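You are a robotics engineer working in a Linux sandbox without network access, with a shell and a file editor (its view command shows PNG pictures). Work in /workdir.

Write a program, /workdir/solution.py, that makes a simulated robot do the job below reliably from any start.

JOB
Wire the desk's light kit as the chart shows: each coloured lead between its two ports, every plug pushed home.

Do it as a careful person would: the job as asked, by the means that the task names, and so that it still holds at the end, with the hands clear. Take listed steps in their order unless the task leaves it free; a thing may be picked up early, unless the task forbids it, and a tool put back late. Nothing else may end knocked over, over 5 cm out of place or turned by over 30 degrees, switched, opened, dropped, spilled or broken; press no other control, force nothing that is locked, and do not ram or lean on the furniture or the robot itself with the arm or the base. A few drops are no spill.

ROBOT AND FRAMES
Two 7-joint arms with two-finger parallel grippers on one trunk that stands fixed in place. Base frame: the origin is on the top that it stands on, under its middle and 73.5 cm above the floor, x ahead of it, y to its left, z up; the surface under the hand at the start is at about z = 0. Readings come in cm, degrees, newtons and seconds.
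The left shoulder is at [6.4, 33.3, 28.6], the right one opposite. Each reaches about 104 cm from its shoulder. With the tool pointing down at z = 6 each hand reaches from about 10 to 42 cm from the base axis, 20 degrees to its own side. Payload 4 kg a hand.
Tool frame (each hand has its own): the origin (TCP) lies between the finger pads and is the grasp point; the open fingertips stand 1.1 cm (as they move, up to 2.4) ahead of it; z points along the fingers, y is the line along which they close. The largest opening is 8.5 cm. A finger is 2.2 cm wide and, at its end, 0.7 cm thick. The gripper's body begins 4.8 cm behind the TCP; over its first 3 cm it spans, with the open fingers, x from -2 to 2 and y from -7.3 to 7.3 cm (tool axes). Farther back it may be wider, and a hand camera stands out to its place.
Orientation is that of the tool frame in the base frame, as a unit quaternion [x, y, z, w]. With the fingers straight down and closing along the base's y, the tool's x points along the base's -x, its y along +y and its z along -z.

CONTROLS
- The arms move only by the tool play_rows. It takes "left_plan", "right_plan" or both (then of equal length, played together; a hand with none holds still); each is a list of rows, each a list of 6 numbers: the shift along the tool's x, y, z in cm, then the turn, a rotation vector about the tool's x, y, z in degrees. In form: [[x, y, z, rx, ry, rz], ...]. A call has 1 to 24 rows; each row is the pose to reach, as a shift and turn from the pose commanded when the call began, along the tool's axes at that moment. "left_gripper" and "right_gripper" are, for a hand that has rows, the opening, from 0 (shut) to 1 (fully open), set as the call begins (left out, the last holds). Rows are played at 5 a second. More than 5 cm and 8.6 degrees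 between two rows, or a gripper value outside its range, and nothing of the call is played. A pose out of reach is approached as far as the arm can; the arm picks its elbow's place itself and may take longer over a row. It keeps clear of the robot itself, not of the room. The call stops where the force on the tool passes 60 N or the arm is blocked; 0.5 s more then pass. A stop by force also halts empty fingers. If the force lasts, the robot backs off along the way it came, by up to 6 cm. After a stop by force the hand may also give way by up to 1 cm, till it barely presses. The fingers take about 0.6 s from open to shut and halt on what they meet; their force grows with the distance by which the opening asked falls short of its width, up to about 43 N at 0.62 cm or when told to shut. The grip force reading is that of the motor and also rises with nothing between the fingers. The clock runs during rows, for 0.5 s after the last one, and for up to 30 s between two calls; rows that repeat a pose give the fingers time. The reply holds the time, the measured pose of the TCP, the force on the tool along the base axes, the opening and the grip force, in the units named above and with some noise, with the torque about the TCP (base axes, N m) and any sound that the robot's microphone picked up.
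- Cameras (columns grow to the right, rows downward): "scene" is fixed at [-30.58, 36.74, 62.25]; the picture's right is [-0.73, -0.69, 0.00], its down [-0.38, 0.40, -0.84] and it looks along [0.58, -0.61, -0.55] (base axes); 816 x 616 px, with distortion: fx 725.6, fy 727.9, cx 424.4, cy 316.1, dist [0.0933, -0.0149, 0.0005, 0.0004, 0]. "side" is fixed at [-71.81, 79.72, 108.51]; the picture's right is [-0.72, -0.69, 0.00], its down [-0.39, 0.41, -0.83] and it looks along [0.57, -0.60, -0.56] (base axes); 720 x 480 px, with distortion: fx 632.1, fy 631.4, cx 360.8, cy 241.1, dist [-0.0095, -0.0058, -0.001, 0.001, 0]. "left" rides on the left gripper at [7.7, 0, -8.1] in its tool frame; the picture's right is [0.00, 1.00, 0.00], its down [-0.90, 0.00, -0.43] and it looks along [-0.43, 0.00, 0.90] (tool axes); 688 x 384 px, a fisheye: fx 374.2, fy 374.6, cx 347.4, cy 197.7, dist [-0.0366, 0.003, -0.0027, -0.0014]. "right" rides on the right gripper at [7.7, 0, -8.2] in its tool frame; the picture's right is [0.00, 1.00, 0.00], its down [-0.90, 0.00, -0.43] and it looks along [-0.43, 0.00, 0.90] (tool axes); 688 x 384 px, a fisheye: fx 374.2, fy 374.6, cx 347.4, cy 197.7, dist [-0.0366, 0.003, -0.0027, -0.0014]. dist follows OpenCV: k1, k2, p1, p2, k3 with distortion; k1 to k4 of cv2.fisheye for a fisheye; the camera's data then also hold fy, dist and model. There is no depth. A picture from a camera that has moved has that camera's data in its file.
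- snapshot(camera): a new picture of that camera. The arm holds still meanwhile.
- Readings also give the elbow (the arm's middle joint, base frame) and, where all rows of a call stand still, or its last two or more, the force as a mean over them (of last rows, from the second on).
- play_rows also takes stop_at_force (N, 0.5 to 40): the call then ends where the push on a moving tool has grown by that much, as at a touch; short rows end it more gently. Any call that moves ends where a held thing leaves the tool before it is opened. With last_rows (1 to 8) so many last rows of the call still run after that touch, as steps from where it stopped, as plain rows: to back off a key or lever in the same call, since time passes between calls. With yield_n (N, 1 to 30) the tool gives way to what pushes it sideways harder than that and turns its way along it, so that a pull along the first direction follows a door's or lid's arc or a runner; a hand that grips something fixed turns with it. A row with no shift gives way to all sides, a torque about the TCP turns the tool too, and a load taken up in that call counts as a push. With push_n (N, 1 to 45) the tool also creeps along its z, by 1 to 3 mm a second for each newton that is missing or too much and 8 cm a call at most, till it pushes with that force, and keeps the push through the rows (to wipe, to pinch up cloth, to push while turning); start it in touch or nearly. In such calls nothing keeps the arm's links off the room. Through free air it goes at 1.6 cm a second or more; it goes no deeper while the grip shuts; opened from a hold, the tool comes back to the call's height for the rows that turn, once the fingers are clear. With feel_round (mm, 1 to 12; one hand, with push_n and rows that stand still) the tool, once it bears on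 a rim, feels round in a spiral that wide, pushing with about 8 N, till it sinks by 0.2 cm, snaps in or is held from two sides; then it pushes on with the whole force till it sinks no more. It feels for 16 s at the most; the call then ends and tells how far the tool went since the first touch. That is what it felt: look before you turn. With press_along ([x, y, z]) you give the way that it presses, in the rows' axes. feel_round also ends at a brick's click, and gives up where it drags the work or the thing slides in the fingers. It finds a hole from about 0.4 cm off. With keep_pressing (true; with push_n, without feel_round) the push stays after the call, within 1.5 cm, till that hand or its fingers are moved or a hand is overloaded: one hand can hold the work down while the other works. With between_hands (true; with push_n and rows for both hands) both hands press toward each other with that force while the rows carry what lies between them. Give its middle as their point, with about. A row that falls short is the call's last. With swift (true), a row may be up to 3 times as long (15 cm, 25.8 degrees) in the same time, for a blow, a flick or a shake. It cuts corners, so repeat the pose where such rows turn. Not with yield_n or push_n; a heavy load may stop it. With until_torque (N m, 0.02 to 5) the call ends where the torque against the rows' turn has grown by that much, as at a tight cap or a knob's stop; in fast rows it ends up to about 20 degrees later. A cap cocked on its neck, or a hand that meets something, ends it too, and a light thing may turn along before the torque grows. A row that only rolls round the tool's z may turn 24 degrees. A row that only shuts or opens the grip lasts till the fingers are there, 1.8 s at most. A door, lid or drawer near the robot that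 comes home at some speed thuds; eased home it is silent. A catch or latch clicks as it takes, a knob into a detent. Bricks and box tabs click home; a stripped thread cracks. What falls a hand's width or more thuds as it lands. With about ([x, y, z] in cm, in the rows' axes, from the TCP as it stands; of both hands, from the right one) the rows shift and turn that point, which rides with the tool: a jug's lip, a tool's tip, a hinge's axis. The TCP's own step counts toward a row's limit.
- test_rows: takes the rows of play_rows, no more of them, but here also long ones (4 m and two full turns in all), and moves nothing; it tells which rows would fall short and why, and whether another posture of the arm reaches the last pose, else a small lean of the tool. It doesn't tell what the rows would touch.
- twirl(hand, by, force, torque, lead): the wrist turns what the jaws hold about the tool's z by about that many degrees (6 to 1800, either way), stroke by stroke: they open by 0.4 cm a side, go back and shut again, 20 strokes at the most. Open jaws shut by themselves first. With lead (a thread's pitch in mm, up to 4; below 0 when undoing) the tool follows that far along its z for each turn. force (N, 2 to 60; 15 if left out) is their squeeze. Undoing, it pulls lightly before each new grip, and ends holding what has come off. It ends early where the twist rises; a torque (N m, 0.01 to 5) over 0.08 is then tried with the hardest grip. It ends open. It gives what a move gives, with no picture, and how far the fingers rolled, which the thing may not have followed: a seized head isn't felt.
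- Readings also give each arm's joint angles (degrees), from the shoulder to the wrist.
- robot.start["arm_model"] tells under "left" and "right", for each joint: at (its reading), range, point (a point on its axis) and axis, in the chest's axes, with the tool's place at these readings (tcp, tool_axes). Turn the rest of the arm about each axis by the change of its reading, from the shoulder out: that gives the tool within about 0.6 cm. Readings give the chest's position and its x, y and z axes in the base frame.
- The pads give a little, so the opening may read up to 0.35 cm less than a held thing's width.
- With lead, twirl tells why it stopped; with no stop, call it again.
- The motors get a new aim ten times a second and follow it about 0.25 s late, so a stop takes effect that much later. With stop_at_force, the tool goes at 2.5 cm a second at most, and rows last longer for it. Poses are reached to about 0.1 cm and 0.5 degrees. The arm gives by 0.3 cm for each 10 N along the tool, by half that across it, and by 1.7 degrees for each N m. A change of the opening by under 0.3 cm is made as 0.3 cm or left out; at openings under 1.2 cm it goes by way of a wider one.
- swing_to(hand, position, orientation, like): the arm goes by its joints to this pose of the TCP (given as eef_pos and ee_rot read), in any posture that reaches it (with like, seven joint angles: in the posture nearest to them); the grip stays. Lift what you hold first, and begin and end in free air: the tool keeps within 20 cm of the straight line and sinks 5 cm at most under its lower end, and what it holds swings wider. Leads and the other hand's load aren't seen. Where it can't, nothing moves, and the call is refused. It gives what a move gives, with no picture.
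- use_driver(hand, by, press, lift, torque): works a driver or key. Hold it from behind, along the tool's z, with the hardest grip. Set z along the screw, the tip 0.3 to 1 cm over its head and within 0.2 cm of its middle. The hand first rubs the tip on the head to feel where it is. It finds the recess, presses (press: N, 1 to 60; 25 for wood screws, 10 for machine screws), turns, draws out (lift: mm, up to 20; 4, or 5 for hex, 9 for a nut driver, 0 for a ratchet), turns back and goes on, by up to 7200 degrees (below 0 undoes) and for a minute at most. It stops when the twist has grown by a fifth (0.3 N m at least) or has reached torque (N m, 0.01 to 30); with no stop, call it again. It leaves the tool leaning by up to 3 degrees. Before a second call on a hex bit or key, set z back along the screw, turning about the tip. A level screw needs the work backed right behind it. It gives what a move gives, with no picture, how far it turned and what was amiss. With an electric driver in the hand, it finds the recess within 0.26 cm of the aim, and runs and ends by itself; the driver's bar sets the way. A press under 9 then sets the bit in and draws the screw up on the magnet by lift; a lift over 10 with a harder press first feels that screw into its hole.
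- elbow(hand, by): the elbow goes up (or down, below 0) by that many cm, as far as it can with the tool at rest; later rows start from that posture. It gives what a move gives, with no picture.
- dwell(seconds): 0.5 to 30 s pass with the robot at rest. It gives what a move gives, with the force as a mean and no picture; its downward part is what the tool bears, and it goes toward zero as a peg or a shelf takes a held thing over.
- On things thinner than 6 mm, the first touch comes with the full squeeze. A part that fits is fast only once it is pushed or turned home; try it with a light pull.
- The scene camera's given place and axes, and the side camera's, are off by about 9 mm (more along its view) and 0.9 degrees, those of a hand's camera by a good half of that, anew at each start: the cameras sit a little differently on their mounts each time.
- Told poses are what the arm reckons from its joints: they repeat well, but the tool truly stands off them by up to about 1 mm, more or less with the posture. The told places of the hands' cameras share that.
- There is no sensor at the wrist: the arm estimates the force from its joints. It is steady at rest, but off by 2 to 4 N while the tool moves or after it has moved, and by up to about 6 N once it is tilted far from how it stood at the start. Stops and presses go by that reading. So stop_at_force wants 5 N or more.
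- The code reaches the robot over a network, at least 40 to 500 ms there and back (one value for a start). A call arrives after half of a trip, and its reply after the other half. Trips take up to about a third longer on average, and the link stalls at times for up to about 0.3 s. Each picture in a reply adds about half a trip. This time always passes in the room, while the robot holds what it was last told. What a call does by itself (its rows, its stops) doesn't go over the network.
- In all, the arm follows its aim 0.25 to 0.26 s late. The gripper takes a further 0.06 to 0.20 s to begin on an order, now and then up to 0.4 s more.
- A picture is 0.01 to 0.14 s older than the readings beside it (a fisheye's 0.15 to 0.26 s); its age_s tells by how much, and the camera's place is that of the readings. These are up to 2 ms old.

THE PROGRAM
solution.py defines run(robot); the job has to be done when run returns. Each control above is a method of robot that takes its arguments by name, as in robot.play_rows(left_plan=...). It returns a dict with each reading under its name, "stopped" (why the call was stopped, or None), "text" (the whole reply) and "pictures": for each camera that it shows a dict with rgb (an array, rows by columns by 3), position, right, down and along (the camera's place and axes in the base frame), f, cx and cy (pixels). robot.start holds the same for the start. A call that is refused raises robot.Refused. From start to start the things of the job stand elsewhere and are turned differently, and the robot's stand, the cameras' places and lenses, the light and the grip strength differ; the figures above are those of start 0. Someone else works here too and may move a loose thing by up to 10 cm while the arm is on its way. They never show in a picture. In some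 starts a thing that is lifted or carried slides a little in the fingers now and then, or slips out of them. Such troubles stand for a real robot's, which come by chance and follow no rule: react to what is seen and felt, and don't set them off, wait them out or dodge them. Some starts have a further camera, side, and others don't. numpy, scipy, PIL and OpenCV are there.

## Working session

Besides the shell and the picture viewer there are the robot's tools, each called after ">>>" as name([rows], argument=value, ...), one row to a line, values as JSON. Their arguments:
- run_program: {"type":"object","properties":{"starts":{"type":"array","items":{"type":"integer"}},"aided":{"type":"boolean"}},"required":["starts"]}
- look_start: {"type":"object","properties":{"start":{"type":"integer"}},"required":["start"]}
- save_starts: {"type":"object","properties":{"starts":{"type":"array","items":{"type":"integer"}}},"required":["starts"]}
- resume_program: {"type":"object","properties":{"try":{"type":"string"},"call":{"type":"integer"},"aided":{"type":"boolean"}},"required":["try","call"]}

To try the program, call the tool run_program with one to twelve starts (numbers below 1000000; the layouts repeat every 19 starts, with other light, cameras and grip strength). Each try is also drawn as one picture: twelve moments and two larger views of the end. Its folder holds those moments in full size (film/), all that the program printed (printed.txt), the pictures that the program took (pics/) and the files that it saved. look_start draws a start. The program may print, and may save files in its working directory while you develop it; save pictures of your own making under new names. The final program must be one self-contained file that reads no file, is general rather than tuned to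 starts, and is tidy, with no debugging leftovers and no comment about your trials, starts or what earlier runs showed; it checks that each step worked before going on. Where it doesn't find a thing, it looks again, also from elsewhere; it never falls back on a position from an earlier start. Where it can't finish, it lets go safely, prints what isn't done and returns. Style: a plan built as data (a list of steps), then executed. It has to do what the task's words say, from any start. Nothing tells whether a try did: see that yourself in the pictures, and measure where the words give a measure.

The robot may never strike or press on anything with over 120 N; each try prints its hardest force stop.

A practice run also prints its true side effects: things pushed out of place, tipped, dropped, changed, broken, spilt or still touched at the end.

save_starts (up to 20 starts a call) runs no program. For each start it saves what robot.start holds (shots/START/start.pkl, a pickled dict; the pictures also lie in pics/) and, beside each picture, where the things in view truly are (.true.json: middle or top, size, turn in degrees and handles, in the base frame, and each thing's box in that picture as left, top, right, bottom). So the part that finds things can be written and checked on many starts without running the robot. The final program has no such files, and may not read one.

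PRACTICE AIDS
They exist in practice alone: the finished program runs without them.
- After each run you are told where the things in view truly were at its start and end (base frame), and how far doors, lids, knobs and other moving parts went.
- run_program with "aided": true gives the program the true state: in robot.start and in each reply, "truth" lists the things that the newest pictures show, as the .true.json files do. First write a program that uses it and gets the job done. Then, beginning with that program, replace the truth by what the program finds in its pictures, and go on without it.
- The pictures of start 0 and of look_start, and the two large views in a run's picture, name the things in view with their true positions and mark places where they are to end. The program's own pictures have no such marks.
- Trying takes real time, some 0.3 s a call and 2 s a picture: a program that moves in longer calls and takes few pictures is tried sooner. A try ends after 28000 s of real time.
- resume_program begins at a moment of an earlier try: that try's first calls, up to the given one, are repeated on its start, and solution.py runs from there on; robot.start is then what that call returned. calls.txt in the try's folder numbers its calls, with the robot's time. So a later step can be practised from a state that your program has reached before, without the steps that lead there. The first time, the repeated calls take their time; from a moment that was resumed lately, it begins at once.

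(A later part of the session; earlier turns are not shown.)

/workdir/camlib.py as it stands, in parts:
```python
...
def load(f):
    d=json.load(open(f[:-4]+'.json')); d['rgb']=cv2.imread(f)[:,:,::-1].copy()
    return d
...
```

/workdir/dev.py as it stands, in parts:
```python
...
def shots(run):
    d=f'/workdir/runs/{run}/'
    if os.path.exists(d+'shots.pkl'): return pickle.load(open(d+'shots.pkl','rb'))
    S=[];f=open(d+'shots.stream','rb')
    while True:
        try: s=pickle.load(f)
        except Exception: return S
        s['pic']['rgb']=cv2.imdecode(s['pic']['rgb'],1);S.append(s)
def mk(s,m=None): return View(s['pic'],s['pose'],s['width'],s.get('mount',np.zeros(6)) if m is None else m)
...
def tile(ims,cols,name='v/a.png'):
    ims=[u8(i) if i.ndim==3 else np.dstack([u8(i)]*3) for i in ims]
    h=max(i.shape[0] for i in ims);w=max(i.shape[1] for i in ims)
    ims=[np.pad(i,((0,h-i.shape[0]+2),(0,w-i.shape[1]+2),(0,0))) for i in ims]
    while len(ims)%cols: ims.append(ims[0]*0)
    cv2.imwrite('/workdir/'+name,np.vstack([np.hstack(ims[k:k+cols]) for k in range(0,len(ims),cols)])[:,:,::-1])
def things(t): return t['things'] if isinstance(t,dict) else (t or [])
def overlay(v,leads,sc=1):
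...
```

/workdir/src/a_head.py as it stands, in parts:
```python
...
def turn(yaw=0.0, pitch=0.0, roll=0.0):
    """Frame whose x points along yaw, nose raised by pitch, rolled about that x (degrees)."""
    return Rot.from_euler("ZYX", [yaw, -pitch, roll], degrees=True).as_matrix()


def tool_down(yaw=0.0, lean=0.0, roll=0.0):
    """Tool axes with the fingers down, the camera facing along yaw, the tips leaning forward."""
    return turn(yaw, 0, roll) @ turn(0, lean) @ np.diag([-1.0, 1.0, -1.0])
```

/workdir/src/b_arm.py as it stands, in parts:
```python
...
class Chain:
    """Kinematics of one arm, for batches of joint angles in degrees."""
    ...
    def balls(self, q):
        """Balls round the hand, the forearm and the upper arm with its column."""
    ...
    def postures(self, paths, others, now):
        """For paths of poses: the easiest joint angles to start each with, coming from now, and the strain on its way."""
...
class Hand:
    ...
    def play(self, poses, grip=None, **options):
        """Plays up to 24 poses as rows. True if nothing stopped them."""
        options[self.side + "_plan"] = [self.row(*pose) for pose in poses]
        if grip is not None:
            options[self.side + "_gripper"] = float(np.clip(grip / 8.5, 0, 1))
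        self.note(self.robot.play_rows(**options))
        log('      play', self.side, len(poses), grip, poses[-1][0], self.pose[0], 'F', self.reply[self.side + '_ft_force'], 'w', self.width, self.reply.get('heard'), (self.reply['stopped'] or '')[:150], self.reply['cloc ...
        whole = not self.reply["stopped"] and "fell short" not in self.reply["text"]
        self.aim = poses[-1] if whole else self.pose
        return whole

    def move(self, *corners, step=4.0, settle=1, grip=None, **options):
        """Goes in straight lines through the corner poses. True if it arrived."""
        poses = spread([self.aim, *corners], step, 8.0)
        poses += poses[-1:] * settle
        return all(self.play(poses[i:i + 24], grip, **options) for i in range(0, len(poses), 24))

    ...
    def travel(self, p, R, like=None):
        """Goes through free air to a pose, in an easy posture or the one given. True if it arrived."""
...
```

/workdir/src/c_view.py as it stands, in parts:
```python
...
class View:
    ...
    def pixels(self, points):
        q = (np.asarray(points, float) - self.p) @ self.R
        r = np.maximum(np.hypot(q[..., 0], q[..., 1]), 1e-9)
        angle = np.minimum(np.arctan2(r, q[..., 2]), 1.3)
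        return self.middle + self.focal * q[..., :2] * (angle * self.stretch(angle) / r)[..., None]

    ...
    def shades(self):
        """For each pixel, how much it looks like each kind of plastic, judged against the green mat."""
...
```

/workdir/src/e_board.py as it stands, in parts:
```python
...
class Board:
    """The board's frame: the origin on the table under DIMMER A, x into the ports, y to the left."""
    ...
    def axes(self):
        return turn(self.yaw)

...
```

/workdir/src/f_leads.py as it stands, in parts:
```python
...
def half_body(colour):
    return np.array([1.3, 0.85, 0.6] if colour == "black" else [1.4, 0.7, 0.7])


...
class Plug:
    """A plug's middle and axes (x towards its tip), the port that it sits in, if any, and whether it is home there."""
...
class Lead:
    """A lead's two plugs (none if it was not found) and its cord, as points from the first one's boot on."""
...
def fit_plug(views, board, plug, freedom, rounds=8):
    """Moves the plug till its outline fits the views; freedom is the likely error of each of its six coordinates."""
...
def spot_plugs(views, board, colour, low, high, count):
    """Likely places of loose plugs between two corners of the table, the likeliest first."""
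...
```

```bash
cd /workdir && cat > t19.py <<'EOF'
from dev import *
S=shots('010_start113');ims=[]
idx=[i for i,s in enumerate(S) if s['tag']=='line_up'];print(idx)
for i in idx[:5]:
    s=S[i];p,R=s['pose'];v=mk(s);B=Board(*s['board'])
    c=['blue','blue','yellow','red','yellow'][idx.index(i)]
    ctr=np.array([27.45,-32.02,6.27]) if i==idx[4] else p+R[:,2]*0
    if i!=idx[4]: continue
    pl=Plug(c,ctr,turn(0))
    for fr in ([.3,0,.15,0,5,0],[.3,0,.3,0,15,0],[.3,0,.15,0,0,0]):
      for p0 in (0,-9,9):
        f=fit_plug([v],B,replace(pl,axes=turn(0,p0)),fr,20);print(fr,p0,f.centre-pl.centre,Rot.from_matrix(f.axes).as_rotvec(degrees=True),round(f.quality,3))
    for q in (pl,Plug(c,np.array([27.4,-32.02,6.4]),turn(0,-9)),Plug(c,np.array([27.4,-32.02,6.4]),turn(0,9))):
        o=overlay(v,[Lead(c,[q])],4);cx,cy=(v.pixels(ctr)*4).astype(int)
        ims+=[o[cy-320:cy+320,cx-180:cx+180]]
    ims+=[cv2.resize(v.shades[c]*255,None,fx=4,fy=4)[cy-320:cy+320,cx-180:cx+180]]
tile(ims,4)
EOF
python t19.py
cat > probe_tail.py <<'EOF'

import pickle
def log(*a): pass
def dump(*a): pass
def run(robot):
    rng=np.random.default_rng(int(robot.start['pictures']['scene']['rgb'].sum()))
    job=Job(robot);out=[]
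    for h in job.hands: h.board=Board(32.5,-11,0)
    for hand in job.hands:
        job.use(hand);other=job.hands[1-job.hands.index(hand)]
        n=0
        for trial in range(400):
            if n>=32: break
            kind=rng.choice(3,p=[.5,.3,.2]);c=[other.base,np.zeros(3),hand.base][kind]
            a=np.radians(rng.uniform(-85,85));d=np.array([np.cos(a),np.sin(a),0])
            R=tool_down(rng.uniform(-180,180),rng.choice([0,0,10,-10,20,-20]))
            z=rng.choice([9,9,13]);far=c+d*(21 if kind<2 else 27)+UP*z;near=c+d*5+UP*z
            if far[0]>27 or far[1]>36 or far[1]<-47 or near[1]>36: continue
            (q,),(st,)=hand.chain.postures([[(far,R),(far-d*2,R)]],hand.obstacles,hand.joints)
            if st>=100 or not hand.travel(far,R,q): continue
            hand.move((near,R),step=1.0,settle=0,stop_at_force=15)
            why=[l for l in hand.reply['text'].splitlines() if 'out of reach' in l]
            hand.aim=hand.pose;n+=1
            out.append((hand.side,kind,hand.joints,other.joints,hand.pose,why,hand.reply['stopped']))
            hand.move((hand.pose[0]+d*3,R),settle=0);hand.aim=hand.pose
            pickle.dump((dict(robot.start,pictures=None),out),open('probe.pkl','wb'))
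EOF
sed -i 's/"fell short" not in/"out of reach" not in/' src/b_arm.py
cat src/[a-w]_*.py probe_tail.py > solution.py
```

```text
[16, 20, 24, 28, 48, 49, 50, 54, 55, 56]
[0.3, 0, 0.15, 0, 5, 0] 0 [-0.16  0.   -0.01] [0.   1.79 0.  ] 0.905
[0.3, 0, 0.15, 0, 5, 0] -9 [-0.16  0.    0.01] [0.   8.61 0.  ] 0.906
[0.3, 0, 0.15, 0, 5, 0] 9 [-0.14  0.   -0.02] [ 0.   -5.69  0.  ] 0.9
[0.3, 0, 0.3, 0, 15, 0] 0 [-0.17  0.   -0.02] [0.   5.95 0.  ] 0.906
[0.3, 0, 0.3, 0, 15, 0] -9 [-0.17  0.   -0.03] [0.   8.94 0.  ] 0.906
[0.3, 0, 0.3, 0, 15, 0] 9 [-0.16  0.   -0.01] [0.   2.54 0.  ] 0.906
[0.3, 0, 0.15, 0, 0, 0] 0 [-0.15  0.   -0.01] [0. 0. 0.] 0.904
[0.3, 0, 0.15, 0, 0, 0] -9 [-0.16  0.    0.01] [0. 9. 0.] 0.906
[0.3, 0, 0.15, 0, 0, 0] 9 [-0.14  0.   -0.01] [ 0. -9.  0.] 0.896
```

View /workdir/v/a.png

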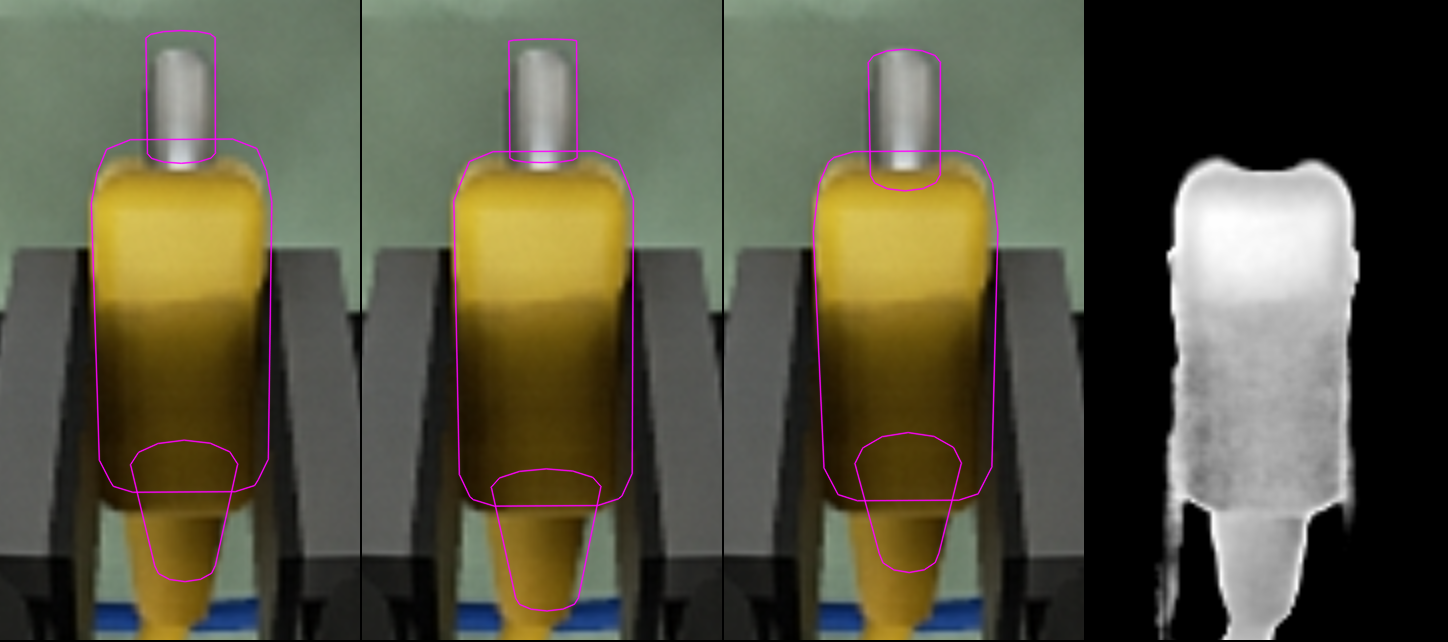

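>>> run_program(starts=[0,1,2,3], aided=true)

```text
start 0: the program ran to its end; ended at 1048 s after 314 calls; force stops 0; side effects: none; picture: runs/012_start0/film.png
truly, at the start (base frame, cm): black lead middle [15.4, -0.6, 0.3]; black plug middle [17.2, 11.8, 0.6], turned -13.0 degrees; black plug middle [19.2, -12.5, 0.6], turned -158.0 degrees; red lead middle [21.1, 1.2, 0.3]; red plug middle [23.9, 13.4, 0.7], turned -17.0 degrees; red plug middle [23.9, -11.0, 0.7], turned -163.0 degrees; yellow lead middle [18.2, -31.8, 0.3]; yellow plug middle [20.0, -19.5, 0.7], turned -12.0 degrees; yellow plug middle [22.0, -43.8, 0.7], turned -158.0 degrees; blue lead middle [26.5, -16.4, 0.3]; blue plug middle [29.9, -4.3, 0.7], turned -20.0 degrees; blue plug middle [28.7, -28.7, 0.7], turned -166.0 degrees; amber bulb middle [41.5, -56.3, 4.7], turned -90.0 degrees; white bulb middle [33.5, -56.3, 4.7], turned -90.0 degrees; amber bulb middle [25.5, -56.3, 4.7], turned -90.0 degrees; end cap middle [42.5, -62.8, 1.4], turned -90.0 degrees
truly, at the end (base frame, cm): black lead middle [15.4, -0.6, 0.3]; black plug middle [17.2, 11.8, 0.6], turned -13.0 degrees; black plug middle [19.2, -12.5, 0.6], turned -158.0 degrees; red lead middle [21.1, 1.2, 0.3]; red plug middle [23.9, 13.4, 0.7], turned -17.0 degrees; red plug middle [23.9, -11.0, 0.7], turned -163.0 degrees; yellow lead middle [18.2, -31.8, 0.3]; yellow plug middle [20.0, -19.5, 0.7], turned -12.0 degrees; yellow plug middle [22.0, -43.8, 0.7], turned -158.0 degrees; blue lead middle [26.5, -16.4, 0.3]; blue plug middle [29.9, -4.3, 0.7], turned -20.0 degrees; blue plug middle [28.7, -28.7, 0.7], turned -166.0 degrees; castor socket middle [28.4, 24.4, 2.0], turned -90.0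 degrees; castor socket middle [28.4, 20.0, 2.0], turned -90.0 degrees; castor socket middle [33.0, 24.4, 2.0], turned -90.0 degrees; castor socket middle [33.0, 20.0, 2.0], turned -90.0 degrees

start 1: the program ran to its end; ended at 1035 s after 317 calls; force stops 0; side effects: none; picture: runs/012_start1/film.png
truly, at the start (base frame, cm): black lead middle [13.1, -7.1, 0.3]; black plug middle [14.0, 5.4, 0.6], turned -9.0 degrees; black plug middle [17.6, -18.7, 0.6], turned -154.0 degrees; red lead middle [15.7, 3.5, 0.3]; red plug middle [19.4, 15.6, 0.7], turned -22.0 degrees; red plug middle [17.2, -8.6, 0.7], turned -168.0 degrees; yellow lead middle [27.4, -17.6, 0.3]; yellow plug middle [30.0, -5.3, 0.7], turned -16.0 degrees; yellow plug middle [30.3, -29.7, 0.7], turned -162.0 degrees; blue lead middle [25.9, -26.1, 0.4]; blue plug middle [28.1, -13.8, 0.7], turned -13.0 degrees; blue plug middle [29.0, -38.2, 0.7], turned -161.0 degrees; amber bulb middle [41.5, -51.3, 4.7], turned -90.0 degrees; white bulb middle [33.5, -51.3, 4.7], turned -90.0 degrees; amber bulb middle [25.5, -51.3, 4.7], turned -90.0 degrees; end cap middle [42.5, -57.8, 1.4], turned -90.0 degrees
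truly, at the end (base frame, cm): black lead middle [13.1, -7.1, 0.3]; black plug middle [14.0, 5.4, 0.6], turned -9.0 degrees; black plug middle [17.6, -18.7, 0.6], turned -154.0 degrees; red lead middle [15.7, 3.5, 0.3]; red plug middle [19.4, 15.6, 0.7], turned -22.0 degrees; red plug middle [17.2, -8.6, 0.7], turned -168.0 degrees; yellow lead middle [27.4, -17.6, 0.3]; yellow plug middle [30.0, -5.3, 0.7], turned -16.0 degrees; yellow plug middle [30.3, -29.7, 0.7], turned -162.0 degrees; blue lead middle [25.9, -26.1, 0.4]; blue plug middle [28.1, -13.8, 0.7], turned -13.0 degrees; blue plug middle [29.0, -38.2, 0.7], turned -161.0 degrees; castor socket middle [28.4, 25.0, 2.0], turned -90.0 degrees; castor socket middle [33.0, 25.0, 2.0], turned -90.0 degrees; castor socket middle [28.4, 29.4, 2.0], turned -90.0 degrees; trolley base middle [30.5, 51.0, 2.1], turned -90.0 degrees

start 2: the program ran to its end; ended at 960 s after 317 calls; force stops 0; side effects: none; picture: runs/012_start2/film.png
truly, at the start (base frame, cm): black lead middle [27.3, 5.8, 0.3]; black plug middle [29.4, 18.1, 0.6], turned -14.0 degrees; black plug middle [30.6, -6.2, 0.6], turned -160.0 degrees; red lead middle [11.0, -6.7, 0.4]; red plug middle [11.2, 5.8, 0.7], turned -5.0 degrees; red plug middle [16.3, -18.0, 0.7], turned -150.0 degrees; yellow lead middle [13.4, -20.1, 0.3]; yellow plug middle [18.4, -8.7, 0.7], turned -28.0 degrees; yellow plug middle [13.7, -32.6, 0.7], turned -174.0 degrees; blue lead middle [22.2, -24.7, 0.3]; blue plug middle [24.1, -12.3, 0.7], turned -13.0 degrees; blue plug middle [25.8, -36.6, 0.7], turned -159.0 degrees; amber bulb middle [41.5, -51.3, 4.7], turned -90.0 degrees; white bulb middle [33.5, -51.3, 4.7], turned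 -90.0 degrees; amber bulb middle [25.5, -51.3, 4.7], turned -90.0 degrees; bulb holder middle [29.5, -51.3, 1.3], turned -90.0 degrees
truly, at the end (base frame, cm): black lead middle [27.3, 5.8, 0.3]; black plug middle [29.4, 18.1, 0.6], turned -14.0 degrees; black plug middle [30.6, -6.2, 0.6], turned -160.0 degrees; red lead middle [11.0, -6.7, 0.4]; red plug middle [11.2, 5.8, 0.7], turned -5.0 degrees; red plug middle [16.3, -18.0, 0.7], turned -150.0 degrees; yellow lead middle [13.4, -20.1, 0.3]; yellow plug middle [18.4, -8.7, 0.7], turned -28.0 degrees; yellow plug middle [13.7, -32.6, 0.7], turned -174.0 degrees; blue lead middle [22.2, -24.7, 0.3]; blue plug middle [24.1, -12.3, 0.7], turned -13.0 degrees; blue plug middle [25.8, -36.6, 0.7], turned -159.0 degrees; trolley base middle [30.5, 51.0, 2.1], turned -90.0 degrees; castor socket middle [28.4, 25.0, 2.0], turned -90.0 degrees; castor socket middle [33.0, 25.0, 2.0], turned -90.0 degrees; castor socket middle [28.4, 29.4, 2.0], turned -90.0 degrees

start 3: the program ran to its end; ended at 1016 s after 316 calls; force stops 0; side effects: none; picture: runs/012_start3/film.png
truly, at the start (base frame, cm): black lead middle [13.3, -5.2, 0.3]; black plug middle [14.6, 7.2, 0.6], turned -10.0 degrees; black plug middle [17.5, -16.9, 0.6], turned -156.0 degrees; red lead middle [18.7, 8.3, 0.3]; red plug middle [20.1, 20.7, 0.7], turned -11.0 degrees; red plug middle [22.6, -3.5, 0.7], turned -157.0 degrees; yellow lead middle [11.8, -18.1, 0.4]; yellow plug middle [15.9, -6.3, 0.7], turned -24.0 degrees; yellow plug middle [13.3, -30.5, 0.7], turned -169.0 degrees; blue lead middle [26.1, -25.0, 0.3]; blue plug middle [30.1, -13.2, 0.7], turned -23.0 degrees; blue plug middle [27.6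, -37.4, 0.7], turned -169.0 degrees; amber bulb middle [41.5, -51.3, 4.7], turned -90.0 degrees; white bulb middle [33.5, -51.3, 4.7], turned -90.0 degrees; end cap middle [42.5, -57.8, 1.4], turned -90.0 degrees; amber bulb middle [25.5, -51.3, 4.7], turned -90.0 degrees
truly, at the end (base frame, cm): black lead middle [13.3, -5.2, 0.3]; black plug middle [14.6, 7.2, 0.6], turned -10.0 degrees; black plug middle [17.5, -16.9, 0.6], turned -156.0 degrees; red lead middle [18.7, 8.3, 0.3]; red plug middle [20.1, 20.7, 0.7], turned -11.0 degrees; red plug middle [22.6, -3.5, 0.7], turned -157.0 degrees; yellow lead middle [11.8, -18.1, 0.4]; yellow plug middle [15.9, -6.3, 0.7], turned -24.0 degrees; yellow plug middle [13.3, -30.5, 0.7], turned -169.0 degrees; blue lead middle [26.1, -25.0, 0.3]; blue plug middle [30.1, -13.2, 0.7], turned -23.0 degrees; blue plug middle [27.6, -37.4, 0.7], turned -169.0 degrees; castor socket middle [28.4, 29.4, 2.0], turned -90.0 degrees; castor socket middle [28.4, 25.0, 2.0], turned -90.0 degrees; castor socket middle [33.0, 29.4, 2.0], turned -90.0 degrees; castor socket middle [33.0, 25.0, 2.0], turned -90.0 degrees
```

```bash
cd /workdir && cat > t20.py <<'EOF'
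from dev import *
# pitch of lying plugs from survey + aim views
import dev
dev.log=lambda *a:None
res=[]
for run in sys.argv[1:]:
  S=shots(run)
  for i,s in enumerate(S):
    if s['tag']=='take_aim' and i+1<len(S) and S[i+1]['tag']=='line_up':
        j=i-1;sv=[]
        while S[j]['tag']=='survey': sv.append(S[j]);j-=1
        p,R=s['pose'];g=p+R[:,2]*10.8
        T=[t for t in things(s['truth']) if 'plug' in t['name']]
        B=Board(*s['board']);v=mk(s);V=[mk(x) for x in sv]
        if T:
            t=min(T,key=lambda t:np.linalg.norm(np.array(t['centre'])-g));c=t['name'].split()[0]
            pl=Plug(c,np.r_[t['centre'][:2],half_body(c)[2]],turn(t['yaw']+90));tr=(t['tilt'],t['centre'][2])
        else:
            best=[]
            for c in WIRING:
                for q in spot_plugs([v],B,c,g[:2]-4,g[:2]+4,2): best.append(fit_plug([v],B,q,[1,1,0,0,0,20]))
            best=[q for q in best if np.linalg.norm(q.centre-g)<1.5]
            if not best: continue
            pl=max(best,key=lambda q:q.quality);c=pl.colour;tr=None
        a=fit_plug([v],B,pl,[.4,.4,0,0,0,8])
        f=fit_plug(V+[v],B,a,[.4,.4,.5,0,15,8],14)
        pit=np.degrees(np.arcsin(f.axes[2,0]))
        print(run[-8:],i,c,tr,len(V),sv[0]['side']==s['side'] if sv else '','pitch %.1f dz %.2f'%(pit,f.centre[2]-pl.centre[2]),(f.centre-a.centre)[:2],'q %.2f %.2f'%(a.quality,f.quality),flush=True)
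EOF
python t20.py 009_start0 009_start1 009_start2 009_start3 009_start12 010_start113
```

```text
9_start0 15 yellow (90, 0.7) 2 True pitch -2.2 dz 0.15 [-0.    0.05] q 0.98 0.98
9_start0 19 black (90, 0.6) 2 True pitch 1.2 dz 0.16 [ 0.   -0.03] q 0.98 0.96
9_start0 23 red (90, 0.7) 2 True pitch -1.8 dz -0.11 [-0.03  0.07] q 0.99 0.98
9_start0 33 black (90, 0.6) 2 False pitch 0.1 dz 0.41 [-0.11  0.11] q 0.98 0.95
9_start0 40 red (90, 0.7) 2 True pitch -0.8 dz 0.09 [-0.02  0.04] q 0.99 0.98
9_start0 44 yellow (89, 0.7) 2 True pitch -3.7 dz -0.02 [-0.01  0.03] q 0.98 0.98
9_start0 48 blue (90, 0.7) 2 True pitch 0.2 dz 0.11 [0.01 0.08] q 0.99 0.99
9_start0 52 blue (90, 0.7) 2 True pitch -1.3 dz -0.24 [-0.02  0.02] q 0.99 0.99
9_start1 15 black (90, 0.6) 2 True pitch 0.2 dz 0.14 [ 0.01 -0.03] q 0.98 0.94
9_start1 19 red (90, 0.7) 2 False pitch 0.3 dz 0.14 [0.02 0.08] q 0.99 0.97
9_start1 23 black (90, 0.6) 2 True pitch -0.5 dz 0.24 [0.   0.01] q 0.98 0.93
9_start1 27 red (90, 0.7) 2 True pitch -1.0 dz 0.08 [-0.02  0.01] q 0.99 0.97
9_start1 37 blue (90, 0.7) 2 True pitch -0.2 dz 0.03 [0.01 0.05] q 0.98 0.98
9_start1 44 yellow (90, 0.7) 2 True pitch -0.2 dz 0.03 [-0.    0.04] q 0.99 0.97
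9_start1 48 blue (90, 0.7) 2 True pitch -4.5 dz 0.18 [0.03 0.07] q 0.99 0.95
9_start1 55 yellow (90, 0.7) 2 True pitch 0.9 dz 0.08 [0.04 0.04] q 0.96 0.96
9_start2 15 blue (90, 0.7) 2 True pitch -3.7 dz 0.10 [0.01 0.02] q 0.99 0.98
9_start2 19 blue (90, 0.7) 2 True pitch 0.1 dz -0.16 [0.01 0.03] q 0.99 0.98
9_start2 23 yellow (90, 0.7) 2 True pitch -1.2 dz 0.01 [ 0.01 -0.  ] q 0.98 0.98
9_start2 30 black (90, 0.6) 2 True pitch -8.9 dz 0.32 [0.   0.06] q 0.98 0.93
9_start2 34 black (90, 0.6) 2 True pitch 5.0 dz -0.15 [-0.01  0.02] q 0.97 0.95
9_start2 38 red (88, 0.7) 2 True pitch -4.3 dz -0.06 [-0.01  0.04] q 0.98 0.98
9_start2 42 red (90, 0.7) 2 True pitch -3.3 dz 0.04 [-0.  0.] q 0.99 0.98
9_start2 46 yellow (90, 0.7) 2 True pitch 1.0 dz -0.13 [0.01 0.01] q 0.98 0.98
9_start3 15 red (90, 0.7) 2 True pitch -1.2 dz 0.04 [-0.    0.01] q 0.99 0.98
9_start3 19 red (90, 0.7) 2 True pitch -2.4 dz 0.11 [-0.01  0.04] q 0.98 0.99
9_start3 23 black (90, 0.6) 2 True pitch -3.6 dz 0.31 [ 0.02 -0.07] q 0.97 0.95
9_start3 30 blue (90, 0.7) 2 True pitch -2.3 dz 0.02 [-0.    0.01] q 0.99 0.99
9_start3 34 blue (90, 0.7) 2 True pitch -2.0 dz 0.07 [-0.02  0.02] q 0.98 0.98
9_start3 38 yellow (90, 0.7) 2 True pitch -0.5 dz 0.06 [-0.01  0.01] q 0.98 0.98
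9_start3 45 yellow (90, 0.7) 2 True pitch 1.5 dz 0.03 [ 0.02 -0.02] q 0.98 0.98
9_start3 52 black (90, 0.6) 2 True pitch -2.2 dz 0.30 [-0.08 -0.05] q 0.99 0.94
_start12 15 blue (90, 0.7) 2 False pitch -2.1 dz -0.12 [-0.02  0.05] q 0.99 0.98
_start12 22 red (90, 0.7) 2 True pitch 2.4 dz 0.23 [0.04 0.11] q 0.99 0.99
_start12 26 yellow (90, 0.7) 2 False pitch -1.0 dz -0.15 [-0.02  0.09] q 0.99 0.98
_start12 33 black (90, 0.6) 2 True pitch 1.9 dz 0.12 [-0.   -0.05] q 0.99 0.96
_start12 37 black (90, 0.6) 2 True pitch -0.7 dz 0.18 [0.02 0.04] q 0.99 0.91
_start12 41 red (90, 0.7) 2 True pitch -3.1 dz 0.20 [-0.03  0.01] q 0.99 0.94
_start12 48 blue (90, 0.7) 2 True pitch -2.5 dz -0.18 [-0.02 -0.02] q 0.99 0.98
_start12 52 yellow (90, 0.7) 2 True pitch 2.0 dz -0.12 [ 0. -0.] q 0.98 0.96
start113 15 blue None 2 False pitch -0.2 dz 0.08 [ 0.01 -0.03] q 0.99 0.98
start113 19 blue None 2 False pitch -0.2 dz -0.05 [-0.02 -0.03] q 0.99 0.98
start113 23 yellow None 2 True pitch -2.0 dz 0.16 [0.05 0.08] q 0.98 0.97
start113 27 red None 2 True pitch 0.9 dz 0.05 [0.04 0.06] q 0.99 0.96
start113 47 yellow None 4 True pitch -11.0 dz 0.32 [0.02 0.05] q 0.96 0.94
start113 53 yellow None 2 True pitch -13.7 dz 0.37 [0.04 0.04] q 0.97 0.90
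```

```bash
cd /workdir && cat > t21.py <<'EOF'
from dev import *
import re
D=[]
for d in sorted(glob.glob('runs/012*')):
    st,out=pickle.load(open(d+'/probe.pkl','rb'));C={s:Chain(st,s) for s in('left','right')}
    for side,kind,q,qo,pose,why,stop in out:
        w=re.search(r'\(row \d+: (.*?); short',why[0]).group(1) if why else str(stop)[:60]
        D.append((side,kind,q,qo,pose,w,C))
if __name__=='__main__':
  print(Counter((x[1],x[5]) for x in D))
  for side,kind,q,qo,pose,w,C in sorted(D,key=lambda x:(x[5],x[1])):
    if 'meet' not in w: continue
    me=C[side].balls(q[None]);ot=np.vstack([b[0] for b in C['left' if side=='right' else 'right'].balls(qo[None])])
    mine=np.vstack([b[0] for b in me[:3]]);own=np.vstack([me[2][0][:4],me[3][0]])
    def g(a,b):
        G=np.linalg.norm(a[:,None,:3]-b[None,:,:3],axis=2)-a[:,None,3]-b[None,:,3];i,j=np.unravel_index(G.argmin(),G.shape);return '%5.1f %2d %2d'%(G.min(),i,j)
    print(side[0],kind,w[-12:],'other',g(mine,ot),'mast',g(mine,MAST_BALLS),'own',g(me[0][0],own),pose[0],pose[1][:,0],pose[1][:,2])
EOF
python t21.py | cut -c1-150 | awk 'NR==1||NR%2==0' | head -120
```

```text
Counter({(1, "the arm would meet the robot's body"): 99, (0, "the arm would meet the robot's body"): 70, (0, 'the arm would meet the other arm'): 47, 
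l 0 he other arm other   0.2  5 25 mast  11.0  4  5 own  29.3  6  3 [  8.   -21.45  12.99] [-0.3   0.96 -0.  ] [-0. -0. -1.]
l 0 he other arm other  -0.7  6 15 mast  13.6 20 11 own  35.9 10  3 [ 16.65 -27.17  12.97] [-0.08 -1.   -0.  ] [ 0.  0. -1.]
l 0 he other arm other   1.6  8 15 mast   8.6 21 11 own  34.2  7  3 [ 15.74 -28.11   8.98] [ 0.18  0.98 -0.  ] [-0.  0. -1.]
r 0 he other arm other  -1.3  5 25 mast   9.5 20 10 own  40.3 10  3 [17.34 33.79 13.04] [ 0.98 -0.2   0.  ] [ 0. -0. -1.]
r 0 he other arm other  -0.3  5 25 mast   6.8 21 12 own  35.2 10  3 [15.77 26.36 12.99] [ 0.97 -0.24 -0.  ] [-0. -0. -1.]
r 0 he other arm other   0.1  5 25 mast   8.7 20 10 own  36.8 10  3 [16.28 29.51  8.99] [0.97 0.25 0.  ] [ 0. -0. -1.]
r 0 he other arm other  -0.7  7 15 mast  12.3 20 10 own  38.5 10  3 [22.14 28.07 12.98] [-0.82  0.54 -0.18] [ 0.15 -0.1  -0.98]
l 0 he other arm other  -0.4  5 24 mast   6.3 21 11 own  33.9  7  3 [ 17.38 -24.73   8.96] [0.72 0.67 0.18] [ 0.13  0.12 -0.98]
l 0 he other arm other  -0.6 10 16 mast   2.7 21 12 own  30.4  7  3 [ 10.33 -19.22   8.99] [0.79 0.51 0.34] [ 0.29  0.19 -0.94]
l 0 he other arm other   0.3 10 16 mast   5.1 21 11 own  31.0  7  3 [ 14.56 -21.75   8.97] [0.34 0.92 0.17] [ 0.06  0.16 -0.98]
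r 0 he other arm other   0.6  6 15 mast  12.0 20  9 own  37.2  7  3 [20.1  34.86 13.02] [-0.59 -0.8  -0.  ] [-0.  0. -1.]
l 0 he other arm other   0.5  7 15 mast  14.4 19  9 own  35.2  6  3 [ 15.08 -27.66   9.01] [-0.86  0.38  0.34] [-0.31  0.14 -0.94]
l 0 he other arm other   0.5  7 15 mast  11.8 20 10 own  35.2  6  3 [ 18.4  -28.12   8.96] [-0.86  0.51  0.  ] [ 0.  0. -1.]
l 0 he other arm other   0.9  7 25 mast  11.7 20 11 own  32.8 10  3 [ 20.31 -31.3    9.  ] [-0.72  0.6  -0.34] [ 0.26 -0.22 -0.94]
l 0 he other arm other  -0.1  6 15 mast  11.2 20 10 own  34.9 10  3 [ 18.54 -26.23   9.  ] [-0.54 -0.84 -0.  ] [-0.  0. -1.]
l 0 he other arm other   0.9  7 15 mast  13.1  1  2 own  29.1 10  3 [  9.02 -17.78  13.01] [-0.46 -0.89 -0.  ] [ 0.  0. -1.]
l 0 he other arm other  -0.7 10 16 mast   5.0 20 10 own  31.3  7  3 [ 17.53 -21.25   8.93] [0.25 0.91 0.34] [ 0.09  0.33 -0.94]
r 0 he other arm other   0.6  7 15 mast  13.3 20 10 own  33.6  5  3 [12.12 21.58  9.02] [ 0.43  0.89 -0.17] [-0.07 -0.16 -0.99]
r 0 he other arm other   0.3  7 15 mast   0.8 21 13 own  27.5 10  3 [11.22 21.92  9.  ] [0.31 0.93 0.17] [ 0.06  0.16 -0.99]
l 0 he other arm other   0.4  7 15 mast  12.2 19  8 own  35.5  6  3 [ 16.01 -30.04   9.02] [-0.74  0.58  0.34] [-0.27  0.21 -0.94]
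r 0 he other arm other   0.6  6 15 mast  15.6  2  2 own  30.4 10  3 [11.18 21.57 12.97] [-0.87  0.46  0.17] [-0.15  0.08 -0.99]
r 0 he other arm other   0.6  7 15 mast  13.6  5  2 own  32.3  5  3 [11.18 18.83  9.  ] [ 0.37  0.91 -0.17] [-0.07 -0.16 -0.98]
r 0 he other arm other   0.9  4 15 mast  15.7 20 10 own  36.1 10  3 [16.81 32.45 12.95] [-0.74  0.58  0.34] [-0.27  0.21 -0.94]
r 0 he other arm other   1.4  7 15 mast  16.3 20 11 own  32.5 10  3 [17.26 31.54 13.01] [-0.32  0.89  0.34] [-0.11  0.32 -0.94]
l 0 robot's body other   3.0 14 17 mast   3.7 20  9 own  38.5  5  3 [ 19.26 -34.77  12.97] [ 0.16 -0.99  0.  ] [-0. -0. -1.]
l 0 robot's body other   3.1  2 24 mast  14.6  4  2 own  30.6 10  3 [ 16.58 -25.69   9.  ] [-0.36  0.91 -0.18] [ 0.07 -0.17 -0.98]
l 0 robot's body other   3.2  2 24 mast  18.3  4  2 own  31.7  6  3 [ 16.39 -25.68  13.03] [-0.26  0.96 -0.  ] [ 0. -0. -1.]
r 0 robot's body other   1.6  7 15 mast  13.9 20 10 own  34.5 10  3 [18.2  34.51  9.01] [-0.4   0.85  0.34] [-0.14  0.31 -0.94]
r 0 robot's body other   0.9  6 15 mast  14.2  2  2 own  31.0 10  3 [ 7.61 20.68 13.02] [-0.97  0.24  0.  ] [-0.  0. -1.]
r 0 robot's body other   0.7  4 25 mast  14.3  5  2 own  25.8 10  3 [12.12 23.19  8.97] [-0.37  0.86  0.34] [-0.13  0.32 -0.94]
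r 0 robot's body other   1.9 10 16 mast   2.4 21 12 own  30.8 10  3 [12.41 21.25  8.93] [ 0.94 -0.05  0.34] [ 0.34 -0.02 -0.94]
l 0 robot's body other  -1.7  5 25 mast  10.6 21 12 own  31.6 10  3 [ 12.28 -26.04   8.94] [ 0.66  0.73 -0.17] [-0.12 -0.13 -0.98]
l 0 robot's body other   0.4  6 15 mast  11.3  5  2 own  29.1 10  3 [  9.94 -18.87   8.95] [ 0.06 -1.    0.  ] [ 0. -0. -1.]
l 0 robot's body other   0.9  6 15 mast  17.0 20 11 own  29.3 10  3 [ 16.48 -29.13   9.01] [-0.06 -0.94  0.34] [-0.02 -0.34 -0.94]
l 0 robot's body other   2.9  2 24 mast  10.9  4  2 own  26.4 10  3 [ 14.05 -24.27   8.97] [-0.49  0.8  -0.34] [ 0.18 -0.29 -0.94]
l 0 robot's body other  -1.1  5 25 mast  12.0 20 10 own  37.8 10  3 [ 14.   -32.04   8.97] [ 0.92  0.21 -0.34] [-0.33 -0.08 -0.94]
l 0 robot's body other   0.8  6 15 mast  16.6 20 10 own  33.1 10  3 [ 17.99 -23.66   9.01] [-0.59 -0.81 -0.  ] [ 0.  0. -1.]
r 0 robot's body other   3.3  2 24 mast  12.1 20 10 own  36.5  5  3 [16.93 26.01  8.98] [ 0.69  0.7  -0.18] [-0.12 -0.13 -0.98]
r 0 robot's body other   2.4  6 15 mast  13.7 20 10 own  32.4  7  3 [14.75 23.39  8.97] [-0.8  -0.57  0.17] [-0.14 -0.1  -0.99]
r 0 robot's body other   2.7  2 24 mast   3.7 21 12 own  29.6 10  3 [12.64 21.58  8.96] [0.93 0.13 0.34] [ 0.33  0.05 -0.94]
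r 0 robot's body other   2.5  1 24 mast  12.3 20 11 own  33.0 10  3 [16.34 32.3   9.04] [ 0.46 -0.82 -0.34] [-0.17  0.3  -0.94]
r 0 robot's body other   3.0  1 24 mast  12.1  7  7 own  30.7 10  3 [ 7.33 20.23 12.96] [-0.96 -0.27 -0.  ] [ 0.  0. -1.]
r 0 robot's body other   3.1  1 24 mast  10.1 21 12 own  33.5 10  3 [18.22 29.88  8.97] [ 0.05 -0.98 -0.18] [-0.01  0.18 -0.98]
l 0 robot's body other   0.3  6 25 mast   9.8 20 10 own  31.3  5  3 [ 15.41 -19.15   8.96] [ 0.02 -0.94 -0.34] [-0.01  0.34 -0.94]
l 0 robot's body other   1.8  7 15 mast   0.8 20  9 own  38.6  7  3 [ 18.46 -37.58   9.08] [-0.16  0.97 -0.17] [ 0.03 -0.17 -0.98]
l 0 robot's body other  -0.2  5 25 mast   8.6 21 12 own  33.0 10  3 [ 13.19 -24.36   8.97] [0.92 0.39 0.  ] [ 0.  0. -1.]
r 0 robot's body other  -0.6  5 25 mast   2.3 21 12 own  31.0  6  3 [10.41 22.54  9.02] [ 0.05 -1.    0.  ] [ 0. -0. -1.]
r 0 robot's body other   2.1  5 25 mast   9.4 14  9 own  26.3 10  3 [ 9.4  23.78  8.93] [-0.54 -0.77 -0.34] [ 0.2   0.28 -0.94]
r 0 robot's body other   2.4 10 16 mast  18.2  4  2 own  32.1  7  3 [16.18 25.26  9.04] [-0.18 -0.97  0.17] [-0.03 -0.17 -0.99]
r 0 robot's body other   2.8  2 24 mast  10.3 21 11 own  34.7 10  3 [16.51 26.44  9.05] [ 0.87  0.48 -0.  ] [-0. -0. -1.]
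r 0 robot's body other  -0.4  5 25 mast  10.8  4  4 own  30.0  7  3 [ 6.98 21.93  8.94] [-0.33 -0.94 -0.  ] [ 0.  0. -1.]
r 0 robot's body other  -1.4  5 25 mast   4.8 21 12 own  31.4  6  3 [10.29 22.7   9.04] [ 0.56 -0.83  0.  ] [ 0. -0. -1.]
l 0 robot's body other   0.7  6 15 mast  13.6 21 12 own  29.9 10  3 [ 12.99 -19.77   8.96] [-0.22 -0.98  0.  ] [-0.  0. -1.]
l 0 robot's body other   0.7  4 24 mast  13.2 20 10 own  36.0 10  3 [ 20.48 -27.48   8.97] [-0.96 -0.3  -0.01] [ 0.01  0.   -1.  ]
l 0 robot's body other   1.5  5 15 mast  11.1 20 10 own  38.4  5  3 [ 15.39 -28.16  13.01] [ 0.89 -0.41 -0.17] [-0.16  0.08 -0.98]
l 0 robot's body other   1.6  9 15 mast  11.3 20 10 own  36.3 10  3 [ 18.07 -39.69   9.02] [ 0.15 -0.93  0.35] [ 0.05 -0.34 -0.94]
l 0 robot's body other   1.5  6 15 mast  13.3 20 10 own  36.6 10  3 [ 18.84 -33.61   8.98] [-0.31 -0.93  0.17] [-0.06 -0.16 -0.98]
l 0 robot's body other   0.9  5 25 mast   7.8 21 12 own  33.6 10  3 [ 15.18 -29.86   9.  ] [ 0.35  0.92 -0.17] [-0.06 -0.16 -0.98]
r 0 robot's body other   0.8  4 25 mast   9.9  5  2 own  26.2 10  3 [ 8.7  19.92  8.97] [-0.03  0.98  0.17] [-0.01  0.17 -0.99]
l 1 robot's body other  26.0  5 24 mast  -0.8  2  2 own  14.7 10  3 [7.15 2.88 9.  ] [-0.81  0.59  0.  ] [ 0.  0. -1.]
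l 1 robot's body other  24.5  6 15 mast  -2.6  0  2 own  15.1 10  3 [5.49 1.82 8.98] [ 1.   -0.02 -0.  ] [ 0.  0. -1.]
l 1 robot's body other  14.4 10 17 mast   1.5  0  2 own  21.0  7  2 [ 6.43 -4.44 12.96] [0.46 0.87 0.17] [ 0.08  0.15 -0.98]
l 1 robot's body other  21.1  5 15 mast  -0.5  0  2 own  14.3  6  2 [ 5.48  1.6  13.  ] [ 0.25  0.97 -0.  ] [-0.  0. -1.]
l 1 robot's body other  25.0  5 24 mast  -1.2  0  2 own  15.3 10  3 [7.2  2.18 9.03] [-0.79  0.62 -0.  ] [ 0. -0. -1.]
l 1 robot's body other  18.8 10 16 mast   0.3 12 11 own  15.2  4  7 [5.92 6.15 9.  ] [-0.02  0.94  0.34] [-0.01  0.34 -0.94]
r 1 robot's body other  18.1  4 25 mast  -0.9  2  2 own  12.0 10  2 [8.31 3.83 8.97] [-0.17  0.92  0.34] [-0.06  0.34 -0.94]
r 1 robot's body other  10.3 10 16 mast   0.1  1  2 own  21.5  6  3 [8.64 2.52 9.  ] [ 0.22 -0.91  0.34] [ 0.08 -0.33 -0.94]
r 1 robot's body other  20.8  6 15 mast  -2.7  7  7 own  17.2 10  3 [ 5.72 -0.62 12.98] [-0.89  0.45  0.  ] [-0. -0. -1.]
r 1 robot's body other  16.4  5 15 mast   1.5  0  2 own  20.1 10  3 [ 6.49  4.54 13.  ] [ 0.65 -0.76  0.  ] [ 0. -0. -1.]
r 1 robot's body other  17.9  7 15 mast  -2.0 14 10 own  20.5 10  3 [7.69 4.54 8.99] [ 0.93 -0.13  0.34] [ 0.33 -0.05 -0.94]
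r 1 robot's body other  23.0  7 15 mast   0.0  2  2 own  13.8 10  3 [ 7.72 -4.59  8.98] [ 0.45  0.89 -0.  ] [ 0. -0. -1.]
l 1 robot's body other  20.8  4 15 mast   0.5  0  2 own  10.5 10  2 [ 7.91 -0.49 13.  ] [ 0.14 -0.93  0.34] [ 0.05 -0.34 -0.94]
l 1 robot's body other  22.8 10 16 mast  -0.9  0  2 own  14.3  6  2 [4.14 4.22 8.98] [0.4  0.9  0.17] [ 0.07  0.16 -0.98]
l 1 robot's body other  24.9  5 24 mast   0.4  2  2 own  13.2  6  1 [7.54 4.67 8.98] [-0.28  0.96  0.  ] [-0.  0. -1.]
l 1 robot's body other  17.6  4 25 mast  -0.5  1  2 own  15.3 10  3 [ 7.3  -5.34  9.  ] [-0.63 -0.7   0.34] [-0.23 -0.26 -0.94]
r 1 robot's body other  16.3 10 16 mast  -0.8  2  2 own  18.7  5  1 [ 7.85 -3.83  9.03] [-0.07  0.94 -0.34] [ 0.02 -0.34 -0.94]
r 1 robot's body other  13.3  7 15 mast  -1.9  5  5 own  20.5 10  3 [2.66 6.   8.92] [0.83 0.56 0.  ] [ 0.  0. -1.]
r 1 robot's body other  25.8 10 16 mast  -1.4  0  2 own  14.9 10  3 [ 6.43 -2.69  8.99] [-0.89 -0.45 -0.  ] [ 0.  0. -1.]
r 1 robot's body other  17.8  5 25 mast  -0.8  0  2 own  18.1 10  3 [7.56 2.32 8.97] [-0.23 -0.97  0.  ] [-0. -0. -1.]
r 1 robot's body other  23.8  7 15 mast  -2.8  0  2 own  15.4 10  3 [ 5.46 -1.63  9.  ] [ 1.   0.1 -0. ] [-0. -0. -1.]
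r 1 robot's body other  18.8  7 15 mast  -0.5  2  2 own  18.2 10  3 [ 8.57 -2.31  8.96] [ 0.51  0.84 -0.17] [-0.09 -0.15 -0.99]
l 1 robot's body other  14.8  5 25 mast   0.8  2  2 own  19.8 10  3 [ 6.64 -5.3   8.97] [0.29 0.96 0.  ] [ 0.  0. -1.]
l 1 robot's body other  21.4  7 15 mast  -1.2  4  5 own  15.9 10  3 [8.08 1.01 8.95] [-0.92 -0.38  0.  ] [-0. -0. -1.]
l 1 robot's body other  16.3  5 25 mast   0.5  2  2 own  16.3 10  3 [ 5.83 -5.45  8.99] [ 0.19  0.97 -0.17] [-0.03 -0.17 -0.98]
r 1 robot's body other  16.0  7 15 mast  -0.5  0  2 own  19.9 10  3 [8.38 0.14 9.  ] [ 0.39  0.9  -0.17] [-0.07 -0.16 -0.98]
r 1 robot's body other  18.5 10 16 mast  -1.3  8  6 own  17.2  5  1 [ 3.56 -5.73  9.  ] [-0.14  0.93 -0.34] [ 0.05 -0.34 -0.94]
r 1 robot's body other  21.1  5 25 mast  -3.2  0  2 own  14.4 10  3 [5.23 1.54 8.97] [-0.58 -0.8  -0.18] [ 0.11  0.14 -0.98]
r 1 robot's body other  15.2  7 15 mast  -2.9  0  2 own  20.1 10  3 [5.11 1.57 9.04] [ 0.61  0.77 -0.17] [-0.1  -0.13 -0.99]
r 1 robot's body other  19.2  1 24 mast  -1.3  4  5 own  18.2 10  3 [11.57  4.61 13.05] [-0.9  -0.29 -0.34] [ 0.33  0.1  -0.94]
r 1 robot's body other  16.4  2 24 mast   1.5  1  4 own  19.7 10  3 [ 2.3   7.23 13.02] [ 0.89 -0.29 -0.34] [-0.32  0.11 -0.94]
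r 1 robot's body other  20.0  7 15 mast  -3.3  5  5 own  17.0 10  3 [6.84 1.91 8.98] [0.96 0.21 0.18] [ 0.17  0.04 -0.98]
r 1 robot's body other  17.3  6 15 mast  -1.2  7  6 own  18.7 10  3 [6.13 3.42 9.01] [-0.94  0.35 -0.  ] [ 0. -0. -1.]
l 1 robot's body other  12.0  7 15 mast   1.0  1  2 own  20.8 10  3 [ 6.09 -6.61  9.01] [-0.61 -0.79 -0.  ] [ 0. -0. -1.]
l 1 robot's body other  16.1 10 17 mast  -0.4  4  5 own  22.2 10  3 [ 5.48 -7.18 12.98] [-0.9   0.43  0.  ] [ 0.    0.01 -1.  ]
l 1 robot's body other  12.6 10 17 mast   0.9  0  2 own  20.4  7  2 [ 7.86 -1.97 12.96] [0.5  0.8  0.34] [ 0.18  0.29 -0.94]
l 1 robot's body other  20.2  4 25 mast  -2.4  0  2 own  12.3 10  3 [ 5.79 -2.35  9.03] [ 0.51 -0.79  0.34] [ 0.19 -0.29 -0.94]
l 1 robot's body other  27.0  2 24 mast  -2.1  7  6 own  14.0 10  3 [5.99 4.17 8.96] [-1.    0.02  0.  ] [-0.  0. -1.]
l 1 robot's body other  17.5  4 25 mast  -0.6  1  2 own  14.9 10  3 [ 7.25 -5.33  8.96] [-0.59 -0.73  0.34] [-0.21 -0.27 -0.94]
l 1 robot's body other  18.9  6 15 mast  -0.6  1  2 own  16.3 10  3 [8.82 0.44 8.98] [ 0.32 -0.95  0.  ] [ 0. -0. -1.]
l 1 robot's body other  13.2  7 15 mast   1.1  1  2 own  19.2 10  3 [ 4.65 -7.84  9.  ] [-0.72 -0.67  0.17] [-0.13 -0.12 -0.98]
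r 1 robot's body other  21.1  5 25 mast  -1.2  0  2 own  15.7 10  3 [ 7.71 -0.77  8.97] [ 0.44 -0.9  -0.  ] [-0.  0. -1.]
r 1 robot's body other  25.9 10 17 mast  -3.0 10  9 own  13.6  6  1 [ 7.16 -6.84 13.01] [ 0.84 -0.42  0.34] [ 0.3  -0.15 -0.94]
r 1 robot's body other  29.4  2 24 mast   0.3  2  2 own  13.2 10  3 [ 4.44 -6.56  9.  ] [ 0.94  0.03 -0.34] [-0.34 -0.01 -0.94]
r 1 robot's body other  19.9  5 25 mast  -0.6  1  2 own  16.8 10  3 [8.34 0.51 9.  ] [ 0.47 -0.88  0.  ] [ 0. -0. -1.]
r 1 robot's body other  16.8  4 24 mast  -1.8  0  2 own  15.1 10  3 [4.49 3.32 8.99] [0.28 0.94 0.17] [ 0.05  0.16 -0.98]
r 1 robot's body other  20.4 10 16 mast  -2.7  0  2 own  16.8  6  1 [ 5.31 -2.07  9.  ] [ 0.49 -0.85  0.18] [ 0.09 -0.16 -0.98]
r 1 robot's body other  16.6  4 15 mast  -2.8  5  5 own  16.5 10  3 [ 6.9   6.   13.02] [0.68 0.65 0.34] [ 0.25  0.23 -0.94]
r 1 robot's body other  16.4  7 15 mast  -1.7  5  5 own  16.8 10  3 [6.1  4.27 9.01] [0.67 0.72 0.17] [ 0.12  0.12 -0.99]
l 2 robot's body other  36.8 10 17 mast  14.0  5  2 own  -0.7  4  0 [10.21 23.09 12.96] [-0.22  0.91  0.34] [-0.08  0.33 -0.94]
```

```bash
cd /workdir && sed -i 's/kind=rng.choice(3,p=\[.5,.3,.2\])/kind=0/; s/z=rng.choice(\[9,9,13\])/z=rng.choice([5,9]) if hand is job.left else 9/; s/if n>=32: break/if n>=(40 if hand is job.left else 10): break/; s/        n=0$/        n=0;hand.grip(2.8)/; s/far\[1\]<-47/far[1]<-42/' probe_tail.py && cat src/[a-w]_*.py probe_tail.py > solution.py
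```

```text
(no output)
```

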